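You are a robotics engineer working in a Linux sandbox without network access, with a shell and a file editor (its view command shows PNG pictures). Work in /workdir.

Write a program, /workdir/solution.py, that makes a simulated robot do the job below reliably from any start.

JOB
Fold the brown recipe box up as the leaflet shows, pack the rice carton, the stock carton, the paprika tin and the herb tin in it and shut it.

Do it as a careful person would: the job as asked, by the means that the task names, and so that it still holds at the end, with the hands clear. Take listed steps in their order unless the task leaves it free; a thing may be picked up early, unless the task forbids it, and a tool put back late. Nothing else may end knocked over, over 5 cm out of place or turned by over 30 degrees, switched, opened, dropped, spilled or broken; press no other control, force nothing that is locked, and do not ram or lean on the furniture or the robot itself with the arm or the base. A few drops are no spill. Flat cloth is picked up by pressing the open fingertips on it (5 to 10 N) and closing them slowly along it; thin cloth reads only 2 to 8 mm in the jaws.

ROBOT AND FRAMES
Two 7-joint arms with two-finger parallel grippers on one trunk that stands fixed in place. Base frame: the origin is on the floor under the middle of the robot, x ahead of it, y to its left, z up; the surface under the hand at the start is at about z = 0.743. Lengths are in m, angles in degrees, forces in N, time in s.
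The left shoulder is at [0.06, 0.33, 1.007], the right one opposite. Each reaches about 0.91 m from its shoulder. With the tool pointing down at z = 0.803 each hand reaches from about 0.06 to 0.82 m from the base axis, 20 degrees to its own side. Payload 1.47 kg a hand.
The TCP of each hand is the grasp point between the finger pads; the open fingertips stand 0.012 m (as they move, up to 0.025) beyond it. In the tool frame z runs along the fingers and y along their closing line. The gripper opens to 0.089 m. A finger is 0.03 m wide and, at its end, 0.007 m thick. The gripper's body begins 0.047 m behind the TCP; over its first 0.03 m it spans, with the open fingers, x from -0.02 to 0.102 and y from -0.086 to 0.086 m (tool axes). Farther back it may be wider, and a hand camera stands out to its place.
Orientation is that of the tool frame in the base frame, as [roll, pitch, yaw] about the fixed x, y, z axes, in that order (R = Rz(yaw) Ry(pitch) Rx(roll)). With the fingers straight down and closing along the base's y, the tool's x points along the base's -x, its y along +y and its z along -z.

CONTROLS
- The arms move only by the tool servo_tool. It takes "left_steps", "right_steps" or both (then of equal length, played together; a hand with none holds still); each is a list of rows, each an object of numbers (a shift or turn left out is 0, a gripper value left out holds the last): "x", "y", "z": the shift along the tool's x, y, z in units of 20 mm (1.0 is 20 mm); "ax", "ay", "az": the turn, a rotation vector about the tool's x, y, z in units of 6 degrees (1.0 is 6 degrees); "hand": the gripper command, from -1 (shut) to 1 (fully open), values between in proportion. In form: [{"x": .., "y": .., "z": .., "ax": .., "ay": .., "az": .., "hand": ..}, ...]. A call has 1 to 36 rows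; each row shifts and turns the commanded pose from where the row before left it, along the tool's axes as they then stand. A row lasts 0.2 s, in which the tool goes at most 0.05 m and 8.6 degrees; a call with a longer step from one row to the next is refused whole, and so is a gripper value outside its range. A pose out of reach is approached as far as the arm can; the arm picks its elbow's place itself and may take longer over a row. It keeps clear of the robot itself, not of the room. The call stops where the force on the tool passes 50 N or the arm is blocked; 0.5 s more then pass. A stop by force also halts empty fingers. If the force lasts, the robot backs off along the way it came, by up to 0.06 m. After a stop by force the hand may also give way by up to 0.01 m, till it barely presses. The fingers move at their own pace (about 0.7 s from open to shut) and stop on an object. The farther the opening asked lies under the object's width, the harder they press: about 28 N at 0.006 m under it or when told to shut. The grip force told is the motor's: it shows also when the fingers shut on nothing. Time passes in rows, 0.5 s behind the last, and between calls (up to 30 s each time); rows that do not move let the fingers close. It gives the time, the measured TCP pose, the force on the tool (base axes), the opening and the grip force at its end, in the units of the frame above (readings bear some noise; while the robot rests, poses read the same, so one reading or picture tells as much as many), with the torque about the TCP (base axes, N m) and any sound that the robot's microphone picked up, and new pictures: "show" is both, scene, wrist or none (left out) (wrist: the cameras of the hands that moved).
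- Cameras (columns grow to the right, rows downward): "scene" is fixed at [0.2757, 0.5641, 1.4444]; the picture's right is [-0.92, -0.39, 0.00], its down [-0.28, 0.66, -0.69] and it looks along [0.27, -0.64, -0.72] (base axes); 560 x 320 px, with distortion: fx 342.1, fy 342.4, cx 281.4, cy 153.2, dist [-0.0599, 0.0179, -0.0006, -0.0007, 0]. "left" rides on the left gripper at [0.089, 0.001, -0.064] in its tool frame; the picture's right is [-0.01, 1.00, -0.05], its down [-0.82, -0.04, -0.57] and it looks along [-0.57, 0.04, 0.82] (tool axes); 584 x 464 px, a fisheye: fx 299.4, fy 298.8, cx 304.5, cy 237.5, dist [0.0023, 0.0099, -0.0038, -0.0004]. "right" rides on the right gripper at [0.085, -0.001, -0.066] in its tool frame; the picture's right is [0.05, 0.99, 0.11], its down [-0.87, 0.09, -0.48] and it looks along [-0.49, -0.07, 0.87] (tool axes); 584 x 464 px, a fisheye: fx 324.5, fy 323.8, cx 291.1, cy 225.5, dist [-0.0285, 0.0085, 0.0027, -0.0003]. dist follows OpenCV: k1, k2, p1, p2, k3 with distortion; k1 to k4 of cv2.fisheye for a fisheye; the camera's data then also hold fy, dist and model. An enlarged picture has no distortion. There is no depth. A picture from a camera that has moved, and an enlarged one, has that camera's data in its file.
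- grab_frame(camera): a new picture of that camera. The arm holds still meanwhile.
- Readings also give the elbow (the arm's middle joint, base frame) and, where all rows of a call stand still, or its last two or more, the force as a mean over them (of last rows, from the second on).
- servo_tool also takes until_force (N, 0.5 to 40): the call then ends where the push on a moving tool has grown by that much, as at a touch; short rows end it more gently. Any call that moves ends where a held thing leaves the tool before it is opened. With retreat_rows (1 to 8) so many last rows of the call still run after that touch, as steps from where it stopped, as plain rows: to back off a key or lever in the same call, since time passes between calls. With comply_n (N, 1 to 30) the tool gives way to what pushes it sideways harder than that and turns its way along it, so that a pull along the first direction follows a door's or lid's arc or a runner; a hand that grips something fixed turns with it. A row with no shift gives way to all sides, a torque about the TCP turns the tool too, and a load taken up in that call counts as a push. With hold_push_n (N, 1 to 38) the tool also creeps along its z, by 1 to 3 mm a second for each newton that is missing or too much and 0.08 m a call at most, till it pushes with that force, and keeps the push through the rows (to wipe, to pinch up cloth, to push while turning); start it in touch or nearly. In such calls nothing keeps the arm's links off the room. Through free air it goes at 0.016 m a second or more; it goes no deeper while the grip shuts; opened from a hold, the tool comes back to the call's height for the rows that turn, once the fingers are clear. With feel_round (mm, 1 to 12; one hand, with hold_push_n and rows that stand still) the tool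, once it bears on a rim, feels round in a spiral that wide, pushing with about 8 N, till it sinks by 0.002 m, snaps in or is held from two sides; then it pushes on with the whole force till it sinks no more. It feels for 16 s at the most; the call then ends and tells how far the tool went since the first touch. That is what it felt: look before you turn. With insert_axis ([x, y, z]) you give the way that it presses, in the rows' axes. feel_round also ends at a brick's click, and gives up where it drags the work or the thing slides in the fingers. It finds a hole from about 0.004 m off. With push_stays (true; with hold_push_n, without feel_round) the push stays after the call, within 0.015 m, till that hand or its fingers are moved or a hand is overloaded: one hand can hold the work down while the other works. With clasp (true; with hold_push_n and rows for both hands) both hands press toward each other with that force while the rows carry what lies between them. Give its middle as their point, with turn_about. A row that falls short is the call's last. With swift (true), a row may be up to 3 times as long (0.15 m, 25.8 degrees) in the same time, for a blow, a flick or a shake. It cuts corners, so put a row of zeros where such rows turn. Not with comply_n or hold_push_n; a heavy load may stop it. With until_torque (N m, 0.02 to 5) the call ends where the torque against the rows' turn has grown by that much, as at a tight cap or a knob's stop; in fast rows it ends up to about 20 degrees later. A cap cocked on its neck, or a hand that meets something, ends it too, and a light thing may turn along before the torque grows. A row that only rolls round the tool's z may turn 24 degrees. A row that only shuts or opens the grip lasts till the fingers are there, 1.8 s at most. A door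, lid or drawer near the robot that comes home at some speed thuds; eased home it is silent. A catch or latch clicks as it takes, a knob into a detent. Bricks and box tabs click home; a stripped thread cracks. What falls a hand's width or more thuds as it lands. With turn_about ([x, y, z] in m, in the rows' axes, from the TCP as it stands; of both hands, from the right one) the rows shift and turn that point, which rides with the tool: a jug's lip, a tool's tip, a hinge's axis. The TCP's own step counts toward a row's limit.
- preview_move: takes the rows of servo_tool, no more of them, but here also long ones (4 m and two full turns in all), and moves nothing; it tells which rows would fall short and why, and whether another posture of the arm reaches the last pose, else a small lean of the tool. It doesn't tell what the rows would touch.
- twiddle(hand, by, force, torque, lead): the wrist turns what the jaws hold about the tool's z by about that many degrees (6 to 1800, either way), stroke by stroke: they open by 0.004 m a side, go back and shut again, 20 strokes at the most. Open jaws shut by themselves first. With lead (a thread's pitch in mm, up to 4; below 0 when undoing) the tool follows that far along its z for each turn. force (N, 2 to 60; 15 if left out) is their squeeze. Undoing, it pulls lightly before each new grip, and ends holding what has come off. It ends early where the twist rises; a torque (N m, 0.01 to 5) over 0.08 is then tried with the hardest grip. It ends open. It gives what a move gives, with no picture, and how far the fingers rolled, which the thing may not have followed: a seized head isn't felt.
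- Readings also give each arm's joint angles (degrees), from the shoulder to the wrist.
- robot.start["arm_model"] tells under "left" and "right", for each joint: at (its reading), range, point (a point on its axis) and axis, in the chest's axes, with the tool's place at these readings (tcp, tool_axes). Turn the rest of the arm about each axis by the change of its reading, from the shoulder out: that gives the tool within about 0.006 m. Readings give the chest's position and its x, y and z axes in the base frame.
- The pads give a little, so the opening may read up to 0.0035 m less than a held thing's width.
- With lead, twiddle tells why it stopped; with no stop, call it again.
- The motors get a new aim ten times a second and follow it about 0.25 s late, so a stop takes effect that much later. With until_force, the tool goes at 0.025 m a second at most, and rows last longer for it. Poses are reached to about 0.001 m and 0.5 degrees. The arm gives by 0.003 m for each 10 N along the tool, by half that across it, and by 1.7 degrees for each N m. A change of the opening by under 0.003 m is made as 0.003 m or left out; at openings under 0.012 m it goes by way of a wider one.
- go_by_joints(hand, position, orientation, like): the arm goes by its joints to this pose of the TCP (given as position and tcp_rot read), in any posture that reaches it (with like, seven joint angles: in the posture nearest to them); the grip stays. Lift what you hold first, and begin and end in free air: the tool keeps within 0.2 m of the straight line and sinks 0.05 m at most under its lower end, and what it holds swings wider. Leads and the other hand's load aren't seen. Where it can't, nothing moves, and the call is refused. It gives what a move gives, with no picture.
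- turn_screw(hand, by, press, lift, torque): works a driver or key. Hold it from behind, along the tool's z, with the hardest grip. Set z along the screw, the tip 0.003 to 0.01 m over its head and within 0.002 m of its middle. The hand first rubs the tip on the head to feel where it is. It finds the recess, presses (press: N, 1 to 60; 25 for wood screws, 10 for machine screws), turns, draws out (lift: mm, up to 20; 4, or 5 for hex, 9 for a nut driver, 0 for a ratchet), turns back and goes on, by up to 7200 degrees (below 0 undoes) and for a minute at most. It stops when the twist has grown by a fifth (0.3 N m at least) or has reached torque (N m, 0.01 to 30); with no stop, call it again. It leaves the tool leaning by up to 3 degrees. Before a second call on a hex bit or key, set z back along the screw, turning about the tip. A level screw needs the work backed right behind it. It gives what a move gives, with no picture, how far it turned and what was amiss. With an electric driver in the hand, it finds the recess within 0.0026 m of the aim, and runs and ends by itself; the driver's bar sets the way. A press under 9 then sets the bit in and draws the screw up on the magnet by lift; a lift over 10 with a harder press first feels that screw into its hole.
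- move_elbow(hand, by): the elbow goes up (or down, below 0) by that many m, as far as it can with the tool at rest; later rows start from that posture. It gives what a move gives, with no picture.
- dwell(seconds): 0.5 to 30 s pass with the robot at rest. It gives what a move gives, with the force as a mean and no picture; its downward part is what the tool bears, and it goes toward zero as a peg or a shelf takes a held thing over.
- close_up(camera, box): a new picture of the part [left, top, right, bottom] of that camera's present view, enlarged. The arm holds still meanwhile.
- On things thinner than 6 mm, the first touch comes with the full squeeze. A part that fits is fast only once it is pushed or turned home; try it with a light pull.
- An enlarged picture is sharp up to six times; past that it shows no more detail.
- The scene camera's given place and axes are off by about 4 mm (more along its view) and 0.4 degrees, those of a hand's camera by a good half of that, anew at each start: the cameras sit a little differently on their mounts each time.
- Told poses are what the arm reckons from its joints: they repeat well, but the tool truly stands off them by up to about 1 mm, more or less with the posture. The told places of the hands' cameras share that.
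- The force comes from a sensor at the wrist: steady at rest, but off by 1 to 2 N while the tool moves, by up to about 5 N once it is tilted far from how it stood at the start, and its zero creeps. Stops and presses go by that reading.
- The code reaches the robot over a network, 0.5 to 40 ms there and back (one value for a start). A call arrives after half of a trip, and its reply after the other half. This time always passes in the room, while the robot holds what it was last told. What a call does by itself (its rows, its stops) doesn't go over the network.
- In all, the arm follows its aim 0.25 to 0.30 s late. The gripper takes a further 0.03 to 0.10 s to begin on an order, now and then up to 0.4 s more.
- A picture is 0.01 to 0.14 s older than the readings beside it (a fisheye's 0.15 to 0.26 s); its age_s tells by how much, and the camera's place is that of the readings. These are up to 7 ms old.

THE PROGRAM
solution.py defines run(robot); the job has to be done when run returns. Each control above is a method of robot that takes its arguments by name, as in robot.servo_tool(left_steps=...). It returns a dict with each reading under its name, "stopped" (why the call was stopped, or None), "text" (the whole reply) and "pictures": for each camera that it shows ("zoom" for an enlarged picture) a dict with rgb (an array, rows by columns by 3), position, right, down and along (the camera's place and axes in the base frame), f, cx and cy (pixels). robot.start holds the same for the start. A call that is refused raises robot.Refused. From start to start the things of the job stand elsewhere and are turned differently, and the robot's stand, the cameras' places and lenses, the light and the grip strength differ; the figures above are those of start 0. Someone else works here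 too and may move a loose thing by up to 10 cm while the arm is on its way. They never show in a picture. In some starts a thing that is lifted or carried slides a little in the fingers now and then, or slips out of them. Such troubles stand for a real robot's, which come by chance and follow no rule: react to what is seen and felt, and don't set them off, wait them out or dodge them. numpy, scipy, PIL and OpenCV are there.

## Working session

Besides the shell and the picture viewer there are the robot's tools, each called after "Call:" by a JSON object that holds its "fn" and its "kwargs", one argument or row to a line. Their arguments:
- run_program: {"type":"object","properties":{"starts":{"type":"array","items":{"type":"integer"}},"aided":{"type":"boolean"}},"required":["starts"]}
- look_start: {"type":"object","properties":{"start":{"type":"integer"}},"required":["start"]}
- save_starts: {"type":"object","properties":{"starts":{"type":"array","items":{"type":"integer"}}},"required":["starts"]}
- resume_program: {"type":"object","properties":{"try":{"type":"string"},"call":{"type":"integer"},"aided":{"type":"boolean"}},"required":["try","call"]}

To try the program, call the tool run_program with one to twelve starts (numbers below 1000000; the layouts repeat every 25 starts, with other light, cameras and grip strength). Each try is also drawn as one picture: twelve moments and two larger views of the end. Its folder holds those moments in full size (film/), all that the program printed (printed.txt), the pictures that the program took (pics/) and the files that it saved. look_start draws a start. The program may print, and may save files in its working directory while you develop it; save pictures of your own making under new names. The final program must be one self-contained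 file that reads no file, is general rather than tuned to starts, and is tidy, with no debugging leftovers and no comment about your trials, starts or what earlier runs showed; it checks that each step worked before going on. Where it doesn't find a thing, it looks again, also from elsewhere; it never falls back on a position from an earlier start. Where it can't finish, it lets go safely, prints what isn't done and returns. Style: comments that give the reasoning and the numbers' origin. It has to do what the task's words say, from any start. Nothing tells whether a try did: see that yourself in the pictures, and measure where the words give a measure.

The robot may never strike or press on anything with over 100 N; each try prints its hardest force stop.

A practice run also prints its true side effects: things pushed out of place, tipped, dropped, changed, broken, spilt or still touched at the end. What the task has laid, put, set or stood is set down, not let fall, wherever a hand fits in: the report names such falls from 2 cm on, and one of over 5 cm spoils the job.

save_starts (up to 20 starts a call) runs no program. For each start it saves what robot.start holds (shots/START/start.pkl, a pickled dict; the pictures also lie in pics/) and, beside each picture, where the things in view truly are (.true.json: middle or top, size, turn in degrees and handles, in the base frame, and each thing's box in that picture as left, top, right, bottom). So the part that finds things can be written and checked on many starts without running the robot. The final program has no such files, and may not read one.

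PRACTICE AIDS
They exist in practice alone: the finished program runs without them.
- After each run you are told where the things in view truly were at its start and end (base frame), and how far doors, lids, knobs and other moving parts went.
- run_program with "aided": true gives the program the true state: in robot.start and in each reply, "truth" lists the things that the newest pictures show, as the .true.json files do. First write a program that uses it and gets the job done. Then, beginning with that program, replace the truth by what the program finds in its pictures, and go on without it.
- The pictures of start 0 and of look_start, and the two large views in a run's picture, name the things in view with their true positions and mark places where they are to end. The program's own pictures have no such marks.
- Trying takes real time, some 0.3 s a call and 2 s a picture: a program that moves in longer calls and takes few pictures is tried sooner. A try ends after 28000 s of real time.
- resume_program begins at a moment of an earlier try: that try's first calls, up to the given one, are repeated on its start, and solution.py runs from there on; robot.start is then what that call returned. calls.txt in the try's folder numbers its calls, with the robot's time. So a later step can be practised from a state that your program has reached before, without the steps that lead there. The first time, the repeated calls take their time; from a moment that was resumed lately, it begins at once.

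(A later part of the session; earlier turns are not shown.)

```bash
cd /workdir && grep -l "passed its limit at 50\|blocked" runs/0[5-7]*/dev.txt | while read f; do echo -n "$f: "; grep -B6 -m1 "passed its limit at 50\|blocked" $f | grep ">" | tail -1; done; sed -n 176,400p src/f_fold.py
```

```text
runs/063_start247/dev.txt: [206 432s] > seat_tabs left 2
runs/067_start240/dev.txt: [253 525s] > drag right
runs/078_start309/dev.txt: [47 73s] > raise_back_wall right
    box.folds["front"] = 72


def raise_walls(bench):
    for attempt in range(3):
        if bench.box.folds.get("back", 0) < LEAST_WALL:
            raise_back_wall(bench, "left" if bench.box.heading > 0 else "right")
            bench.look(folds=("back",))
    for attempt in range(3):
        if bench.box.folds.get("front", 0) < LEAST_WALL <= bench.box.folds["back"]:
            raise_front_wall(bench, 0.003 + 0.005 * attempt)
            bench.look(folds=WALLS)
    if min(bench.box.folds.get(wall, 0) for wall in ("front", "back")) < LEAST_WALL - 4:
        raise Trouble("the front and back walls do not stay up")


# ---------------------------------------------------------------- the ears

def hold_front_wall(bench, hand):
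    """Pinches the front wall, which sets it upright, takes the box to its place and holds it down."""
    arms, box, goal = bench.arms, bench.box, work_places(bench)[1]

    def pinch(box):
        return box.pose(hand, box.at(hand, box.length / 2 - 0.06, -box.width / 2, box.height - 0.03), spin=270)

    bench.go({hand: pinch(box).moved(box.way(hand, 0, -0.01, 0)).opened(0.05)})
    arms.move(hand, pinch(box).opened(0.02), pinch(box))
    arms.wait(0.4)
    if not 0.0015 < arms.measured(hand).opening < 0.008:
        raise Trouble("the front wall is not between the fingers")
    arms.move(hand, pinch(goal), step=0.01)
    bench.press_down(hand, 10, 0.012)
    bench.box = goal


def let_go(bench, hand):
    """Takes the weight off a pinch before opening it, so that the hand does not lurch down."""
    arms = bench.arms
    arms.shift(hand, UP * np.clip(arms.measured(hand).p[2] - arms.aim[hand].p[2], 0, 0.02))
    arms.move(hand, arms.aim[hand].opened(0.045))


def fold_ear(bench, hand, wall, top, seconds):
    """Shut fingers, leaning outward over the flat side flap, push an ear round and into the box."""
    arms, box = bench.arms, bench.box
    end, tilt = (1, box.folds["back"] - 2) if wall == "back" else (-1, 90)
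    up, inward = box.way(hand, 0, end * cos(tilt), sin(tilt)), box.way(hand, 0, -end * sin(tilt), cos(tilt))
    out = box.way(hand, 1, 0, 0)
    crease = box.at(hand, box.length / 2 - 0.0035, end * box.width / 2, CARD / 2) + 0.5 * box.height * up

    def behind(angle):
        tip = crease + (box.width / 2 - 0.0215) * (out * cos(angle) + inward * sin(angle))
        pose = box.pose(hand, tip, (52, -12) if wall == "back" else (48, 0), 90)
        return pose.backed(inward * cos(angle) - out * sin(angle), CARD / 2)

    bench.go({hand: behind(-20).moved(out * 0.05)}, 0.05)
    arms.move(hand, *[behind(angle) for angle in sweep(-35, top, 15)])
    arms.wait(seconds)
    arms.move(hand, *[behind(angle) for angle in sweep(top, 50, 20)], behind(50).moved(out * 0.05))
    box.folds[f"{hand} {wall} ear"] = 87


def fold_ears(bench):
    """The front ears can be bent far enough to stay square at once. The back ones meet the floor
    sooner, because their wall leans, and are held for a while instead."""
    for hand in ("right", "left"):
        leaning = bench.box.folds["front"]
        hold_front_wall(bench, OTHER[hand])
        bench.box.folds["front"] = 90
        bench.look([hand])
        fold_ear(bench, hand, "front", 162, 1)
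        fold_ear(bench, hand, "back", 148, 15)
        let_go(bench, OTHER[hand])
        bench.box.folds["front"] = leaning
        bench.look(folds=WALLS)


# ---------------------------------------------------------------- the side walls

def nudge_back_wall(bench, hand):
    """Folding the ears has pushed the back wall over. It is pulled upright by an ear, and then
    springs back by 12 degrees, to about the front wall's angle."""
    arms, box = bench.arms, bench.box

    def on_ear(wall, opening=0.0):
        # A point near the ear's end, 60 mm from the wall's crease and 60 degrees ahead of the wall.
        back, up = box.width / 2 + 0.06 * cos(wall + 60), 0.06 * sin(wall + 60)
        return box.pose(hand, box.at(hand, box.length / 2 - 0.002, back, up - 0.018), OFF_LID, opening=opening)

    leaning = box.folds["back"]
    bench.go({hand: on_ear(leaning, 0.03)})
    arms.move(hand, on_ear(leaning))
    arms.move(hand, *[on_ear(wall) for wall in (*sweep(leaning, 90, 7), 84, 78)], step=0.004)
    arms.move(hand, on_ear(78, 0.03))
    box.folds["back"] = 77


def clamp_ears(bench, hand):
    """One pinch takes the raised ends of both ears of a side. Pushing them down pulls both walls
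    upright, by a degree for each 1.1 mm. Past 90 degrees a wall is in the inner wall's way, and
    under 85 its ear holds that wall too high for the tabs to catch. So the pinch is taken as high
    as is needed for the middle of that range, and ends on the floor."""
    arms, box = bench.arms, bench.box
    angles = box.folds["front"], box.folds["back"]
    drop = (box.width / 2 - 0.005) * np.radians(min(88.3 - np.mean(angles), 90.3 - max(angles)))

    def on_ears(height, opening):
        return box.pose(hand, box.at(hand, box.length / 2 - 0.0035, -0.001, CARD + height), OFF_LID, 0, opening).backed(-UP)

    bench.go({hand: on_ears(drop, 0.036)})
    arms.move(hand, on_ears(drop, 0.0))
    if not 0.0015 < arms.measured(hand).opening < 0.008:
        raise Trouble("the ears are not between the fingers")
    arms.move(hand, on_ears(-0.009, 0.0), step=0.003)
    box.folds.update(front=85, back=89)


def beneath_side(box, hand, angle):
    """Shut fingers behind the side flap as it stands up; they come upright as it does."""
    leaning = np.clip((88 - angle) / 45, 0, 1)
    radius = box.height + 0.007 + np.interp(angle, (20, 60), (box.height - 0.013, 0.45 * box.height))
    tip = box.at(hand, box.length / 2 + radius * cos(angle) + FINGER_END * (1 - leaning),
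                 (0.0235 - box.width / 2) * leaning + (box.width / 2 - BEFORE_LID) * (1 - leaning),
                 CARD / 2 + radius * sin(angle))
    pose = box.pose(hand, tip, (48 * leaning, 0), 90 * leaning)
    return pose.backed(box.way(hand, -sin(angle), 0, cos(angle)), CARD / 2)


def on_inner_wall(box, hand, angle, distance):
    """A point of the inner wall's back as it rolls over; the 7 mm top strip takes most of the
    first 90 degrees."""
    out, top = box.way(hand, 1, 0, 0), min(0.85 * angle, 90)
    return (box.at(hand, box.length / 2, box.width / 2 - BEFORE_LID, CARD / 2 + box.height)
            + 0.007 * (UP * cos(top) - out * sin(top)) + distance * (UP * cos(angle) - out * sin(angle))
            + CARD / 2 * (out * cos(angle) + UP * sin(angle)))


def stand_side_up(bench, hand):
    """The other hand lifts the box by what it holds, this one goes under the side flap, and the
    box is set down again. Shut fingers raise the flap and bend it over the ears. False if the
    box slid in the fingers or the flap was missed."""
    arms, box, other = bench.arms, bench.box, OTHER[hand]
    out, low, upright_zero = box.way(hand, 1, 0, 0), beneath_side(box, hand, 14), arms.zero[hand]
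    bench.go({hand: low.moved(out * 0.035 + UP * 0.02)})
    level = arms.measured(other).opened(0.0)
    tilted = level.turned(box.at(other, box.length / 2, 0, 0), box.axes[:, 1], SIDE[other] * 4)
    arms.move(other, tilted.moved(UP * 0.02), step=0.005)
    arms.move(hand, low.moved(out * 0.025), low)
    arms.move(other, level, until_force=4)
    if arms.measured(other).p[2] > level.p[2] + 0.004 or arms.measured(other).opening < 0.0015:
        arms.shift(hand, out * 0.035)
        return False
    bench.press_down(other, 10, 0.012)
    arms.zero[hand] = upright_zero
    arms.move(hand, *[beneath_side(box, hand, angle) for angle in sweep(14, 90, 6)],
              *[box.pose(hand, on_inner_wall(box, hand, angle, np.interp(angle, (40, 80), (0.47 * box.height, 0.042)))
                         + out * FINGER_END * np.interp(angle, (20, 45), (2, 1))) for angle in sweep(0, 80, 8)])
    # The bent flap pushes back with about 2 N.
    return np.linalg.norm(arms.force(hand)) > 0.9


def take_side_up(bench, hand):
    """A side that has sprung open again arches over its ears. The open hand sets it upright,
    leaning outward so that the inner finger stays above the arch."""
    box = bench.box

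    def outer_pad(out, up, opening):
        tip = box.at(hand, box.length / 2 + out - cos(35) * opening / 2, box.width / 2 - BEFORE_LID,
                     up + sin(35) * opening / 2)
        return box.pose(hand, tip, (35, 0), 0, opening)

    leaning, high = box.folds[hand + " outer"], box.height - 0.009
    bench.go({hand: outer_pad(box.height * cos(leaning) + 0.012, box.height * sin(leaning) - 0.018, OPEN)}, 0.13)
    bench.arms.move(hand, outer_pad(CARD / 2, high, OPEN), outer_pad(CARD / 2, high, 0.05), step=0.004)


def roll_side_in(bench, hand, sprung):
    """The fingers open astride the wall: the inner pad swings the inner wall down, and the outer
    one closes in once it is below the wall's top. False if it jams."""
    arms, box = bench.arms, bench.box
    out, hinge = box.way(hand, 1, 0, 0), box.at(hand, box.length / 2, 0, 0)

    def astride(angle):
        pad = on_inner_wall(box, hand, angle, np.interp(angle, (80, 115, 150), (0.036, 0.039, box.height - 0.0085)))
        pad = pad + UP * FINGER_END * max(0, cos(angle))
        opening = (hinge - pad) @ out + CARD / 2 + np.interp(angle, (105, 125), (0.013, 0.0))
        return box.pose(hand, pad + out * opening / 2, opening=opening)

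    first = 125 if sprung else 80
    arms.move(hand, astride(first), step=0.004)
    for angles in np.array_split(sweep(first, 160, 6), 3):
        arms.move(hand, *[astride(angle) for angle in angles])
        if np.linalg.norm(arms.force(hand)) > 15:
            return False
    # With fresh creases the tabs scrape along the floor over the last 20 degrees; a lift eases them.
    lift = UP * (0.0 if sprung else 0.006)
    arms.move(hand, *[astride(angle).moved(lift * (angle - 160) / 20) for angle in sweep(160, 180, 4)])
    arms.move(hand, arms.aim[hand].opened(0.0))
    for _ in range(15):
        # Outer wall, ears and inner wall make three layers of card.
        if arms.measured(hand).opening < 3.5 * CARD:
            break
        arms.shift(hand, UP * np.clip(arms.force(hand)[2] / 2500, -0.002, 0.002))
        arms.wait(0.6)
    return 2.5 * CARD < arms.measured(hand).opening < 3.9 * CARD


def seat_tabs(bench, hand):
    """The inner wall's two tabs have barely caught in their slots. The pinch slides down the wall,
    which drags them in, and a press on the wall's top sets them home. True if they have clicked."""
    arms, box = bench.arms, bench.box
    for _ in range(18):
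        # The robot's own stop is at 50 N, and a step adds 5.
        at_end = arms.measured(hand).tip[2] < bench.level + CARD or np.linalg.norm(arms.force(hand)) > 41
        if at_end or arms.heard.count("click") >= 2:
            break
        arms.shift(hand, -UP * 0.002)
    # The pinch tells where the 10 mm thick wall is; the press goes on its inner half.
    wall = (arms.measured(hand).p - box.origin) @ box.way(hand, 1, 0, 0)
    top = box.at(hand, wall - 0.0025, box.width / 2 - BEFORE_LID + 0.008, box.height + CARD)
    let_go(bench, hand)
    above = box.pose(hand, top + UP * 0.009)
    bench.go({hand: above}, 0.09)
    arms.press(hand, -UP, 30, 0.03, 0.006)
    # Two clicks may sound as one; a wall that still stands on a tab is 3 mm too high.
```

```bash
cd /workdir && sed -n 401,600p src/f_fold.py; cat src/g_run.py src/b_box.py
```

```text
    low = arms.measured(hand).tip[2] < top[2] + 0.001
    arms.move(hand, above, step=0.006)
    return arms.heard.count("click") + low >= 2


def hold_side_wall(bench, hand):
    box = bench.box
    pinch = box.pose(hand, box.at(hand, box.length / 2 - 0.0035, box.width / 2 - BEFORE_LID, 0.014))
    bench.go({hand: pinch.opened(0.05)})
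    bench.arms.move(hand, pinch.opened(0.02), pinch)
    bench.arms.wait(0.4)
    bench.press_down(hand, 8, 0.012)


def fold_side(bench, hand, hold):
    """Stands a side up, rolls it in and seats it, while the other hand holds the box."""
    arms, other = bench.arms, OTHER[hand]
    creases = [f"{hand} {panel}" for panel in ("outer", "top", "inner", "front ear", "back ear")]
    arms.heard, sprung = "", ()
    for attempt in range(6):
        unheld = {wall: bench.box.folds[wall] for wall in WALLS}
        hold(bench, other)
        # An ear may slip in the pinch. From behind the front wall, the camera sees how that leans.
        upright = bench.look([hand], ("front", *sprung), back=-0.035).folds["front"] > 83 - attempt
        if upright and sprung:
            take_side_up(bench, hand)
        if upright and (sprung or stand_side_up(bench, hand)):
            if roll_side_in(bench, hand, sprung) and seat_tabs(bench, hand):
                let_go(bench, other)
                bench.box.folds.update(dict.fromkeys(creases, 90))
                bench.look(folds=WALLS)
                return
            eased = arms.measured(hand).opened(OPEN)
            arms.move(hand, eased, eased.moved(UP * (bench.level + 0.12 - eased.tip[2])), step=0.006)
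            # Let go, the three creases of the side spring back to these angles.
            bench.box.folds.update(zip(creases, (52, 37, 62)))
            sprung = creases[0], creases[2]
        let_go(bench, other)
        bench.box.folds.update(unheld)
        bench.look(folds=WALLS + sprung)
    raise Trouble(f"the {hand} side wall does not lock")


def fold_sides(bench):
    """For the right wall the box is held by its left ears, for the left wall by the right wall."""
    for _ in range(3):
        if bench.box.folds["back"] < bench.box.folds["front"] - 2:
            nudge_back_wall(bench, "left")
            bench.look(folds=WALLS)
    fold_side(bench, "right", clamp_ears)
    fold_side(bench, "left", hold_side_wall)


# ---------------------------------------------------------------- the lid

WINGS = ("left wing", "right wing")


def fold_wing(bench, hand, top):
    """The other hand pinches the tuck flap from above, which steadies the lid and holds the box
    down. This one, nearly level, pushes the wing round and squeezes it against the lid."""
    arms, box, other = bench.arms, bench.box, OTHER[hand]
    length, width, height = box.size
    forward, out = box.way(hand, 0, -1, 0), box.way(hand, 1, 0, 0)
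    back = width / 2 + height * cos(box.folds["back"])
    crease = box.at(hand, length / 2 - 0.0112, back, height + 0.6 * width)

    def at(angle, astride=True):
        pad = (crease + 0.66 * height * (out * cos(angle) + forward * sin(angle))
               + CARD / 2 * (out * sin(angle) - forward * cos(angle))
               - forward * FINGER_END * np.interp(angle, (50, 90), (1, 0)))
        opening = astride * ((pad - crease) @ forward + CARD / 2 + np.interp(angle, (100, 125), (0.012, 0.0)))
        pose = box.pose(hand, pad - forward * opening / 2, (78, 0), 90, opening)
        return pose.moved(-pose.axes[:, 0] * FINGER_WIDTH / 2)

    pinch = box.pose(other, box.at(hand, 0.02, back, 1.9 * height + width - 0.028), (25, 0), 90)
    around = pinch.moved(-forward * 0.008).opened(0.06)
    bench.go({hand: at(-35, False).moved(out * 0.04), other: around}, 2 * height + width + 0.025)
    arms.move(other, around.opened(0.012), pinch)
    if arms.measured(other).opening < 0.0015:
        raise Trouble("the tuck flap is not between the fingers")
    bench.press_down(other, 14, 0.014)
    arms.move(hand, *[at(angle, False) for angle in sweep(-45, 85, 10)])
    arms.move(hand, at(85), step=0.005)
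    arms.move(hand, *[at(angle) for angle in sweep(85, top, 8)])
    arms.wait(0.6)
    arms.move(hand, *[at(angle) for angle in sweep(top, 60, 10)], at(60).moved(out * 0.06))
    arms.press(other, -UP, 1, 0.012, 0.008)
    arms.move(other, pinch.opened(0.012), around)
    arms.move(other, around.moved(UP * 0.06), around.moved(UP * 0.06 - out * 0.12 + forward * 0.12))
    box.folds[hand + " wing"] = 93


def fold_wings(bench):
    for hand in ("right", "left"):
        bench.look(folds=WALLS + WINGS)
        fold_wing(bench, hand, 171)


def tuck_in(bench, hand):
    """The hand pulls the lid down by its tuck flap, and the wings slide in. It bends the tuck
    down over the front wall and carries its tip up and over that wall, as the lid rises again.
    The other hand then presses the lid home. One of the two always holds the box down, for the
    goods creep into the tuck's way when it slides."""
    arms, box, other = bench.arms, bench.box, OTHER[hand]
    length, width, height = box.size
    lid, tuck = width - CARD, 0.9 * height
    # A push near the holding hand does not turn the box.
    near = length / 2 - 0.07

    def from_hinge(out, forward, up):
        return box.at(other, out, width / 2 - forward, CARD / 2 + height + up)

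    def finger(forward, up, lean=0, out=near):
        return box.pose(hand, from_hinge(out, forward + FINGER_WIDTH / 2, up), (0, -lean))

    def on_tuck(rise):
        # The top of the upright lid is only within reach of a hand that leans toward the robot.
        radius = lid + tuck - 0.018
        return finger(radius * cos(rise) - FINGER_WIDTH * np.interp(rise, (0, 25), (0.5, 1)),
                      radius * sin(rise) + CARD / 2, np.interp(rise, (60, 95), (0, 18)), near * (rise < 48) * (1 - rise / 48))

    def on_lid(rise):
        tip = from_hinge(length / 2 - 0.028, 0.7 * lid * cos(rise) - FINGER_WIDTH / 2, 0.7 * lid * sin(rise))
        return box.pose(other, tip, (45, 0), 180).backed(-UP)

    on_wall = box.pose(other, box.at(other, length / 2 + 0.002, 0, height + 0.004), (45, 0), 180, 0.012)
    first = max(55, 101 - box.folds.get("lid", 0))
    bench.go({other: on_wall.moved(box.way(other, 0.1, 0, 0.03)), hand: on_tuck(first).moved(box.way(hand, 0.15, -0.15 * sin(first), 0))})
    arms.move(other, on_wall, step=0.02)
    bench.press_down(other, 26, 0.022)
    # A pressing arm also pushes away from its shoulder; 5 mm back cancels that.
    arms.shift(other, box.way(other, 0, -0.005, 0))
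    arms.move(hand, on_tuck(first).moved(box.way(hand, 0.15, 0, 0)), *[on_tuck(rise) for rise in sweep(first + 5, 48, 5)])
    if np.linalg.norm(arms.force(hand)) > 3.2:
        raise Trouble("a wing of the lid has landed on a side wall")
    arms.move(hand, *[on_tuck(rise) for rise in sweep(48, 4, 4)])
    # The finger goes down past the tuck's tip and takes it along up, leaning so that it does not slip off.
    past = lid + tuck * cos(max(45, box.folds.get("tuck", 0) + 10))
    arms.move(hand, finger(past + 0.005, 0.002, 7), finger(past, -0.8 * tuck, 7), step=0.005)
    arms.move(hand, finger(past - 0.002, -0.4 * tuck, 5), finger(past - 0.15 * tuck, 0.005), step=0.003)
    arms.move(hand, finger(width - 0.02, 0.005), finger(width - 0.009, 0.003, 10), step=0.005)
    bench.press_down(hand, 14, 0.015)
    arms.play({hand: [arms.aim[hand].moved(box.way(hand, 0, -0.002, 0))],
               other: [on_wall.moved(box.way(other, 0.005, 0, 0.08)), on_lid(45)]})
    # At this rise the tuck's tip is 16 mm deep behind the wall.
    inside = np.degrees(np.arcsin((tuck - 0.016) / lid))
    arms.move(other, *[on_lid(rise) for rise in sweep(45, inside, 4)], step=0.007)
    arms.move(hand, finger(width - 0.008, 0.003, 10), finger(width + 0.02, 0.006, 10), step=0.007)
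    arms.move(other, *[on_lid(rise) for rise in sweep(inside, -7, 4)], until_force=12)
    arms.wait(3)
    rise = np.degrees(np.arcsin((arms.measured(other).p[2] - on_lid(0).p[2]) / (0.7 * lid)))
    arms.shift(other, UP * 0.02, step=0.005)
    return rise < 3


def lid_cover(bench):
    """The share of the box's two front corners at which the cameras see card at the rim's height,
    and not the dark inside or the goods: all of it under a shut lid, little under one that has sprung up."""
    bench.box.folds.update(front=90, back=90, lid=91, tuck=88)
    box, shares = bench.look(), []
    for hand, view in zip(HANDS, bench.latest[-2:]):
        corner = np.array([[box.at(hand, box.length / 2 - 0.016 - inward, back + 0.008 - box.width / 2, box.height + CARD)
                            for inward in np.linspace(0, 0.02, 11)] for back in np.linspace(0, 0.02, 11)])
        view.allow_for_shade()
        colour = view.sample(view.colour, view.project(corner))
        # Brown lies about as far above green in red as below it in blue.
        brown = np.abs(colour[..., 0] - colour[..., 1] - 0.45 * warmth(colour)) < 0.15
        shares.append(np.mean(brown & (warmth(colour) > 0.15)))
    return np.mean(shares)


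def shut_lid(bench):
    hand = "left" if bench.look(folds=WALLS + WINGS).origin[1] > 0 else "right"
    for _ in range(3):
        felt_level = tuck_in(bench, hand)
        cover = lid_cover(bench)
        if felt_level and cover > 0.85:
            return
        if cover > 0.5:
            raise Trouble("the lid stays ajar")
        # With its tuck outside, the lid springs back to this angle.
        bench.box.folds.update(lid=55, tuck=50)
    raise Trouble("the tuck flap does not go in")
# ---------------------------------------------------------------- the job

STEPS = (
    ("finding the box and the goods", Bench.survey),
    ("laying the flat box out", lay_out),
    ("raising the front and back walls", raise_walls),
    ("folding the ears in", fold_ears),
    ("rolling the side walls in", fold_sides),
    ("packing the goods", pack),
    ("folding the lid's wings", fold_wings),
    ("shutting the lid", shut_lid),
)


def run(robot):
    bench = Bench(robot)
    for number, (_, step) in enumerate(STEPS):
        try:
            step(bench)
        except (Trouble, robot.Refused) as trouble:
            bench.stand_clear()
            print(f"Stopped: {trouble}. Not done: {', '.join(name for name, _ in STEPS[number:])}.")
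            return
    print("The box is folded, packed and shut.")
# ---------------------------------------------------------------- the box

CARD = 0.003


def cut_pattern(length, width, height):
    """The flat blank that the leaflet draws, for a box of that size. Coordinates: u along the
    box's length to the right, v from the front wall toward the lid, from the floor's middle.
    Gives {panel: (parent, a point of its crease, the way it points from there, outline)}.
    The allowances are the die's: one card thickness for each layer that a panel has to pass."""
    a, b = length / 2, width / 2
    ear, lid = a - 0.0035, a - 0.0112
    rim = b + height
    nose = rim + width - 0.003
    ear_end, wing, tuck = ear + b - 0.0045, 0.85 * height, 0.9 * height
    inner, inner_end = a + height + 0.007, a + 2 * height + 0.0057

    def both(half):
        return half + [(-u, v) for u, v in half[::-1]]

    panels = {
        "floor": (None, (0, 0), (0, 1), both([(a, -b), (a, b)])),
        "front": ("floor", (0, -b), (0, -1), both([(ear, -rim), (ear, -b)])),
        "back": ("floor", (0, b), (0, 1), both([(ear, b), (ear, rim)])),
        "lid": ("back", (0, rim), (0, 1), both([(lid, rim), (lid, nose)])),
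        "tuck": ("lid", (0, nose), (0, 1), both([
            (lid - 0.003, nose), (lid - 0.004, nose + tuck - 0.02),
            (lid - 0.010, nose + tuck - 0.006), (lid - 0.024, nose + tuck)])),
    }
    for hand, s in SIDE.items():
        half = {
            "outer": ("floor", a, [(a, -b - 0.001), (a + height, -b - 0.001),
                                   (a + height, b + 0.001), (a, b + 0.001)]),
            "top": (hand + " outer", a + height, [(a + height, 0.0025 - b), (inner, 0.0025 - b),
                                                  (inner, b - 0.0025), (a + height, b - 0.0025)]),
            "inner": (hand + " top", inner, [(inner, 0.0025 - b), (inner_end, 0.006 - b),
                                             (inner_end, b - 0.006), (inner, b - 0.0025)]),
            "wing": ("lid", lid, [(lid, rim + 0.003), (lid + 0.15 * wing, rim + 0.0045),
                                  (lid + 0.45 * wing, rim + 0.11 * width),
                                  (lid + 0.72 * wing, rim + 0.24 * width),
                                  (lid + wing, rim + 0.44 * width), (lid + wing, nose - 0.027),
                                  (lid, nose - 0.008)]),
        }
        for wall, t in (("front", -1), ("back", 1)):
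            outline = [(ear, b + 0.0035), (ear_end, b + 0.003), (ear_end, rim - 0.018),
                       (ear + 0.6 * (ear_end - ear), rim - 0.0045), (ear, rim - 0.002)]
            half[wall + " ear"] = (wall, ear, [(u, t * v) for u, v in outline[::t]])
        for name, (parent, crease, outline) in half.items():
            panels[f"{hand} {name}"] = (parent, (s * crease, 0), (s, 0), [(s * u, v) for u, v in outline[::s]])
    return panels


class Box:
    """Where the box lies, how large it is and how far each crease is folded (degrees).
    Its origin is on the table under the floor's middle; at heading 0 the lid points along x."""

    def __init__(self, origin, heading, size, folds=None):
        self.origin, self.heading = np.array(origin, float), float(heading)
        self.length, self.width, self.height = self.size = tuple(size)
        self.folds = dict(folds or {})

    @property
    def axes(self):
        return turn(UP, self.heading - 90)

    def moved(self, origin, heading):
        return Box(origin, heading, self.size, self.folds)

    def way(self, hand, out, back, up):
        """A direction, with the first coordinate counted toward that hand's own side."""
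        return self.axes @ vec(SIDE[hand] * out, back, up)

    def at(self, hand, out, back, up):
        return self.origin + self.way(hand, out, back, up)

    def pose(self, hand, tip, lean=(0, 0), spin=0, opening=0.0):
        """The hand with the middle of its fingertips at a point, leaning (outward, backward)."""
        axes = hand_axes(hand, self.way(hand, *lean, 0), spin - SIDE[hand] * self.heading)
        return Pose(tip - axes[:, 2] * tip_reach(opening), axes, opening)

    def panels(self):
        """{panel: (outline of its middle plane, normal of its inner face)} in the base frame."""
        frames, placed = {None: (self.axes, self.origin + UP * CARD / 2)}, {}
        for name, (parent, crease, way, outline) in cut_pattern(*self.size).items():
            r, t = frames[parent]
            fold = turn((way[1], -way[0], 0), self.folds.get(name, 0.0))
            crease = vec(*crease, 0)
            r, t = frames[name] = r @ fold, t + r @ (crease - fold @ crease)
            placed[name] = np.array(outline) @ r[:, :2].T + t, r[:, 2]
        return placed

    def outlines(self):
        return [outline for outline, _ in self.panels().values()]
```

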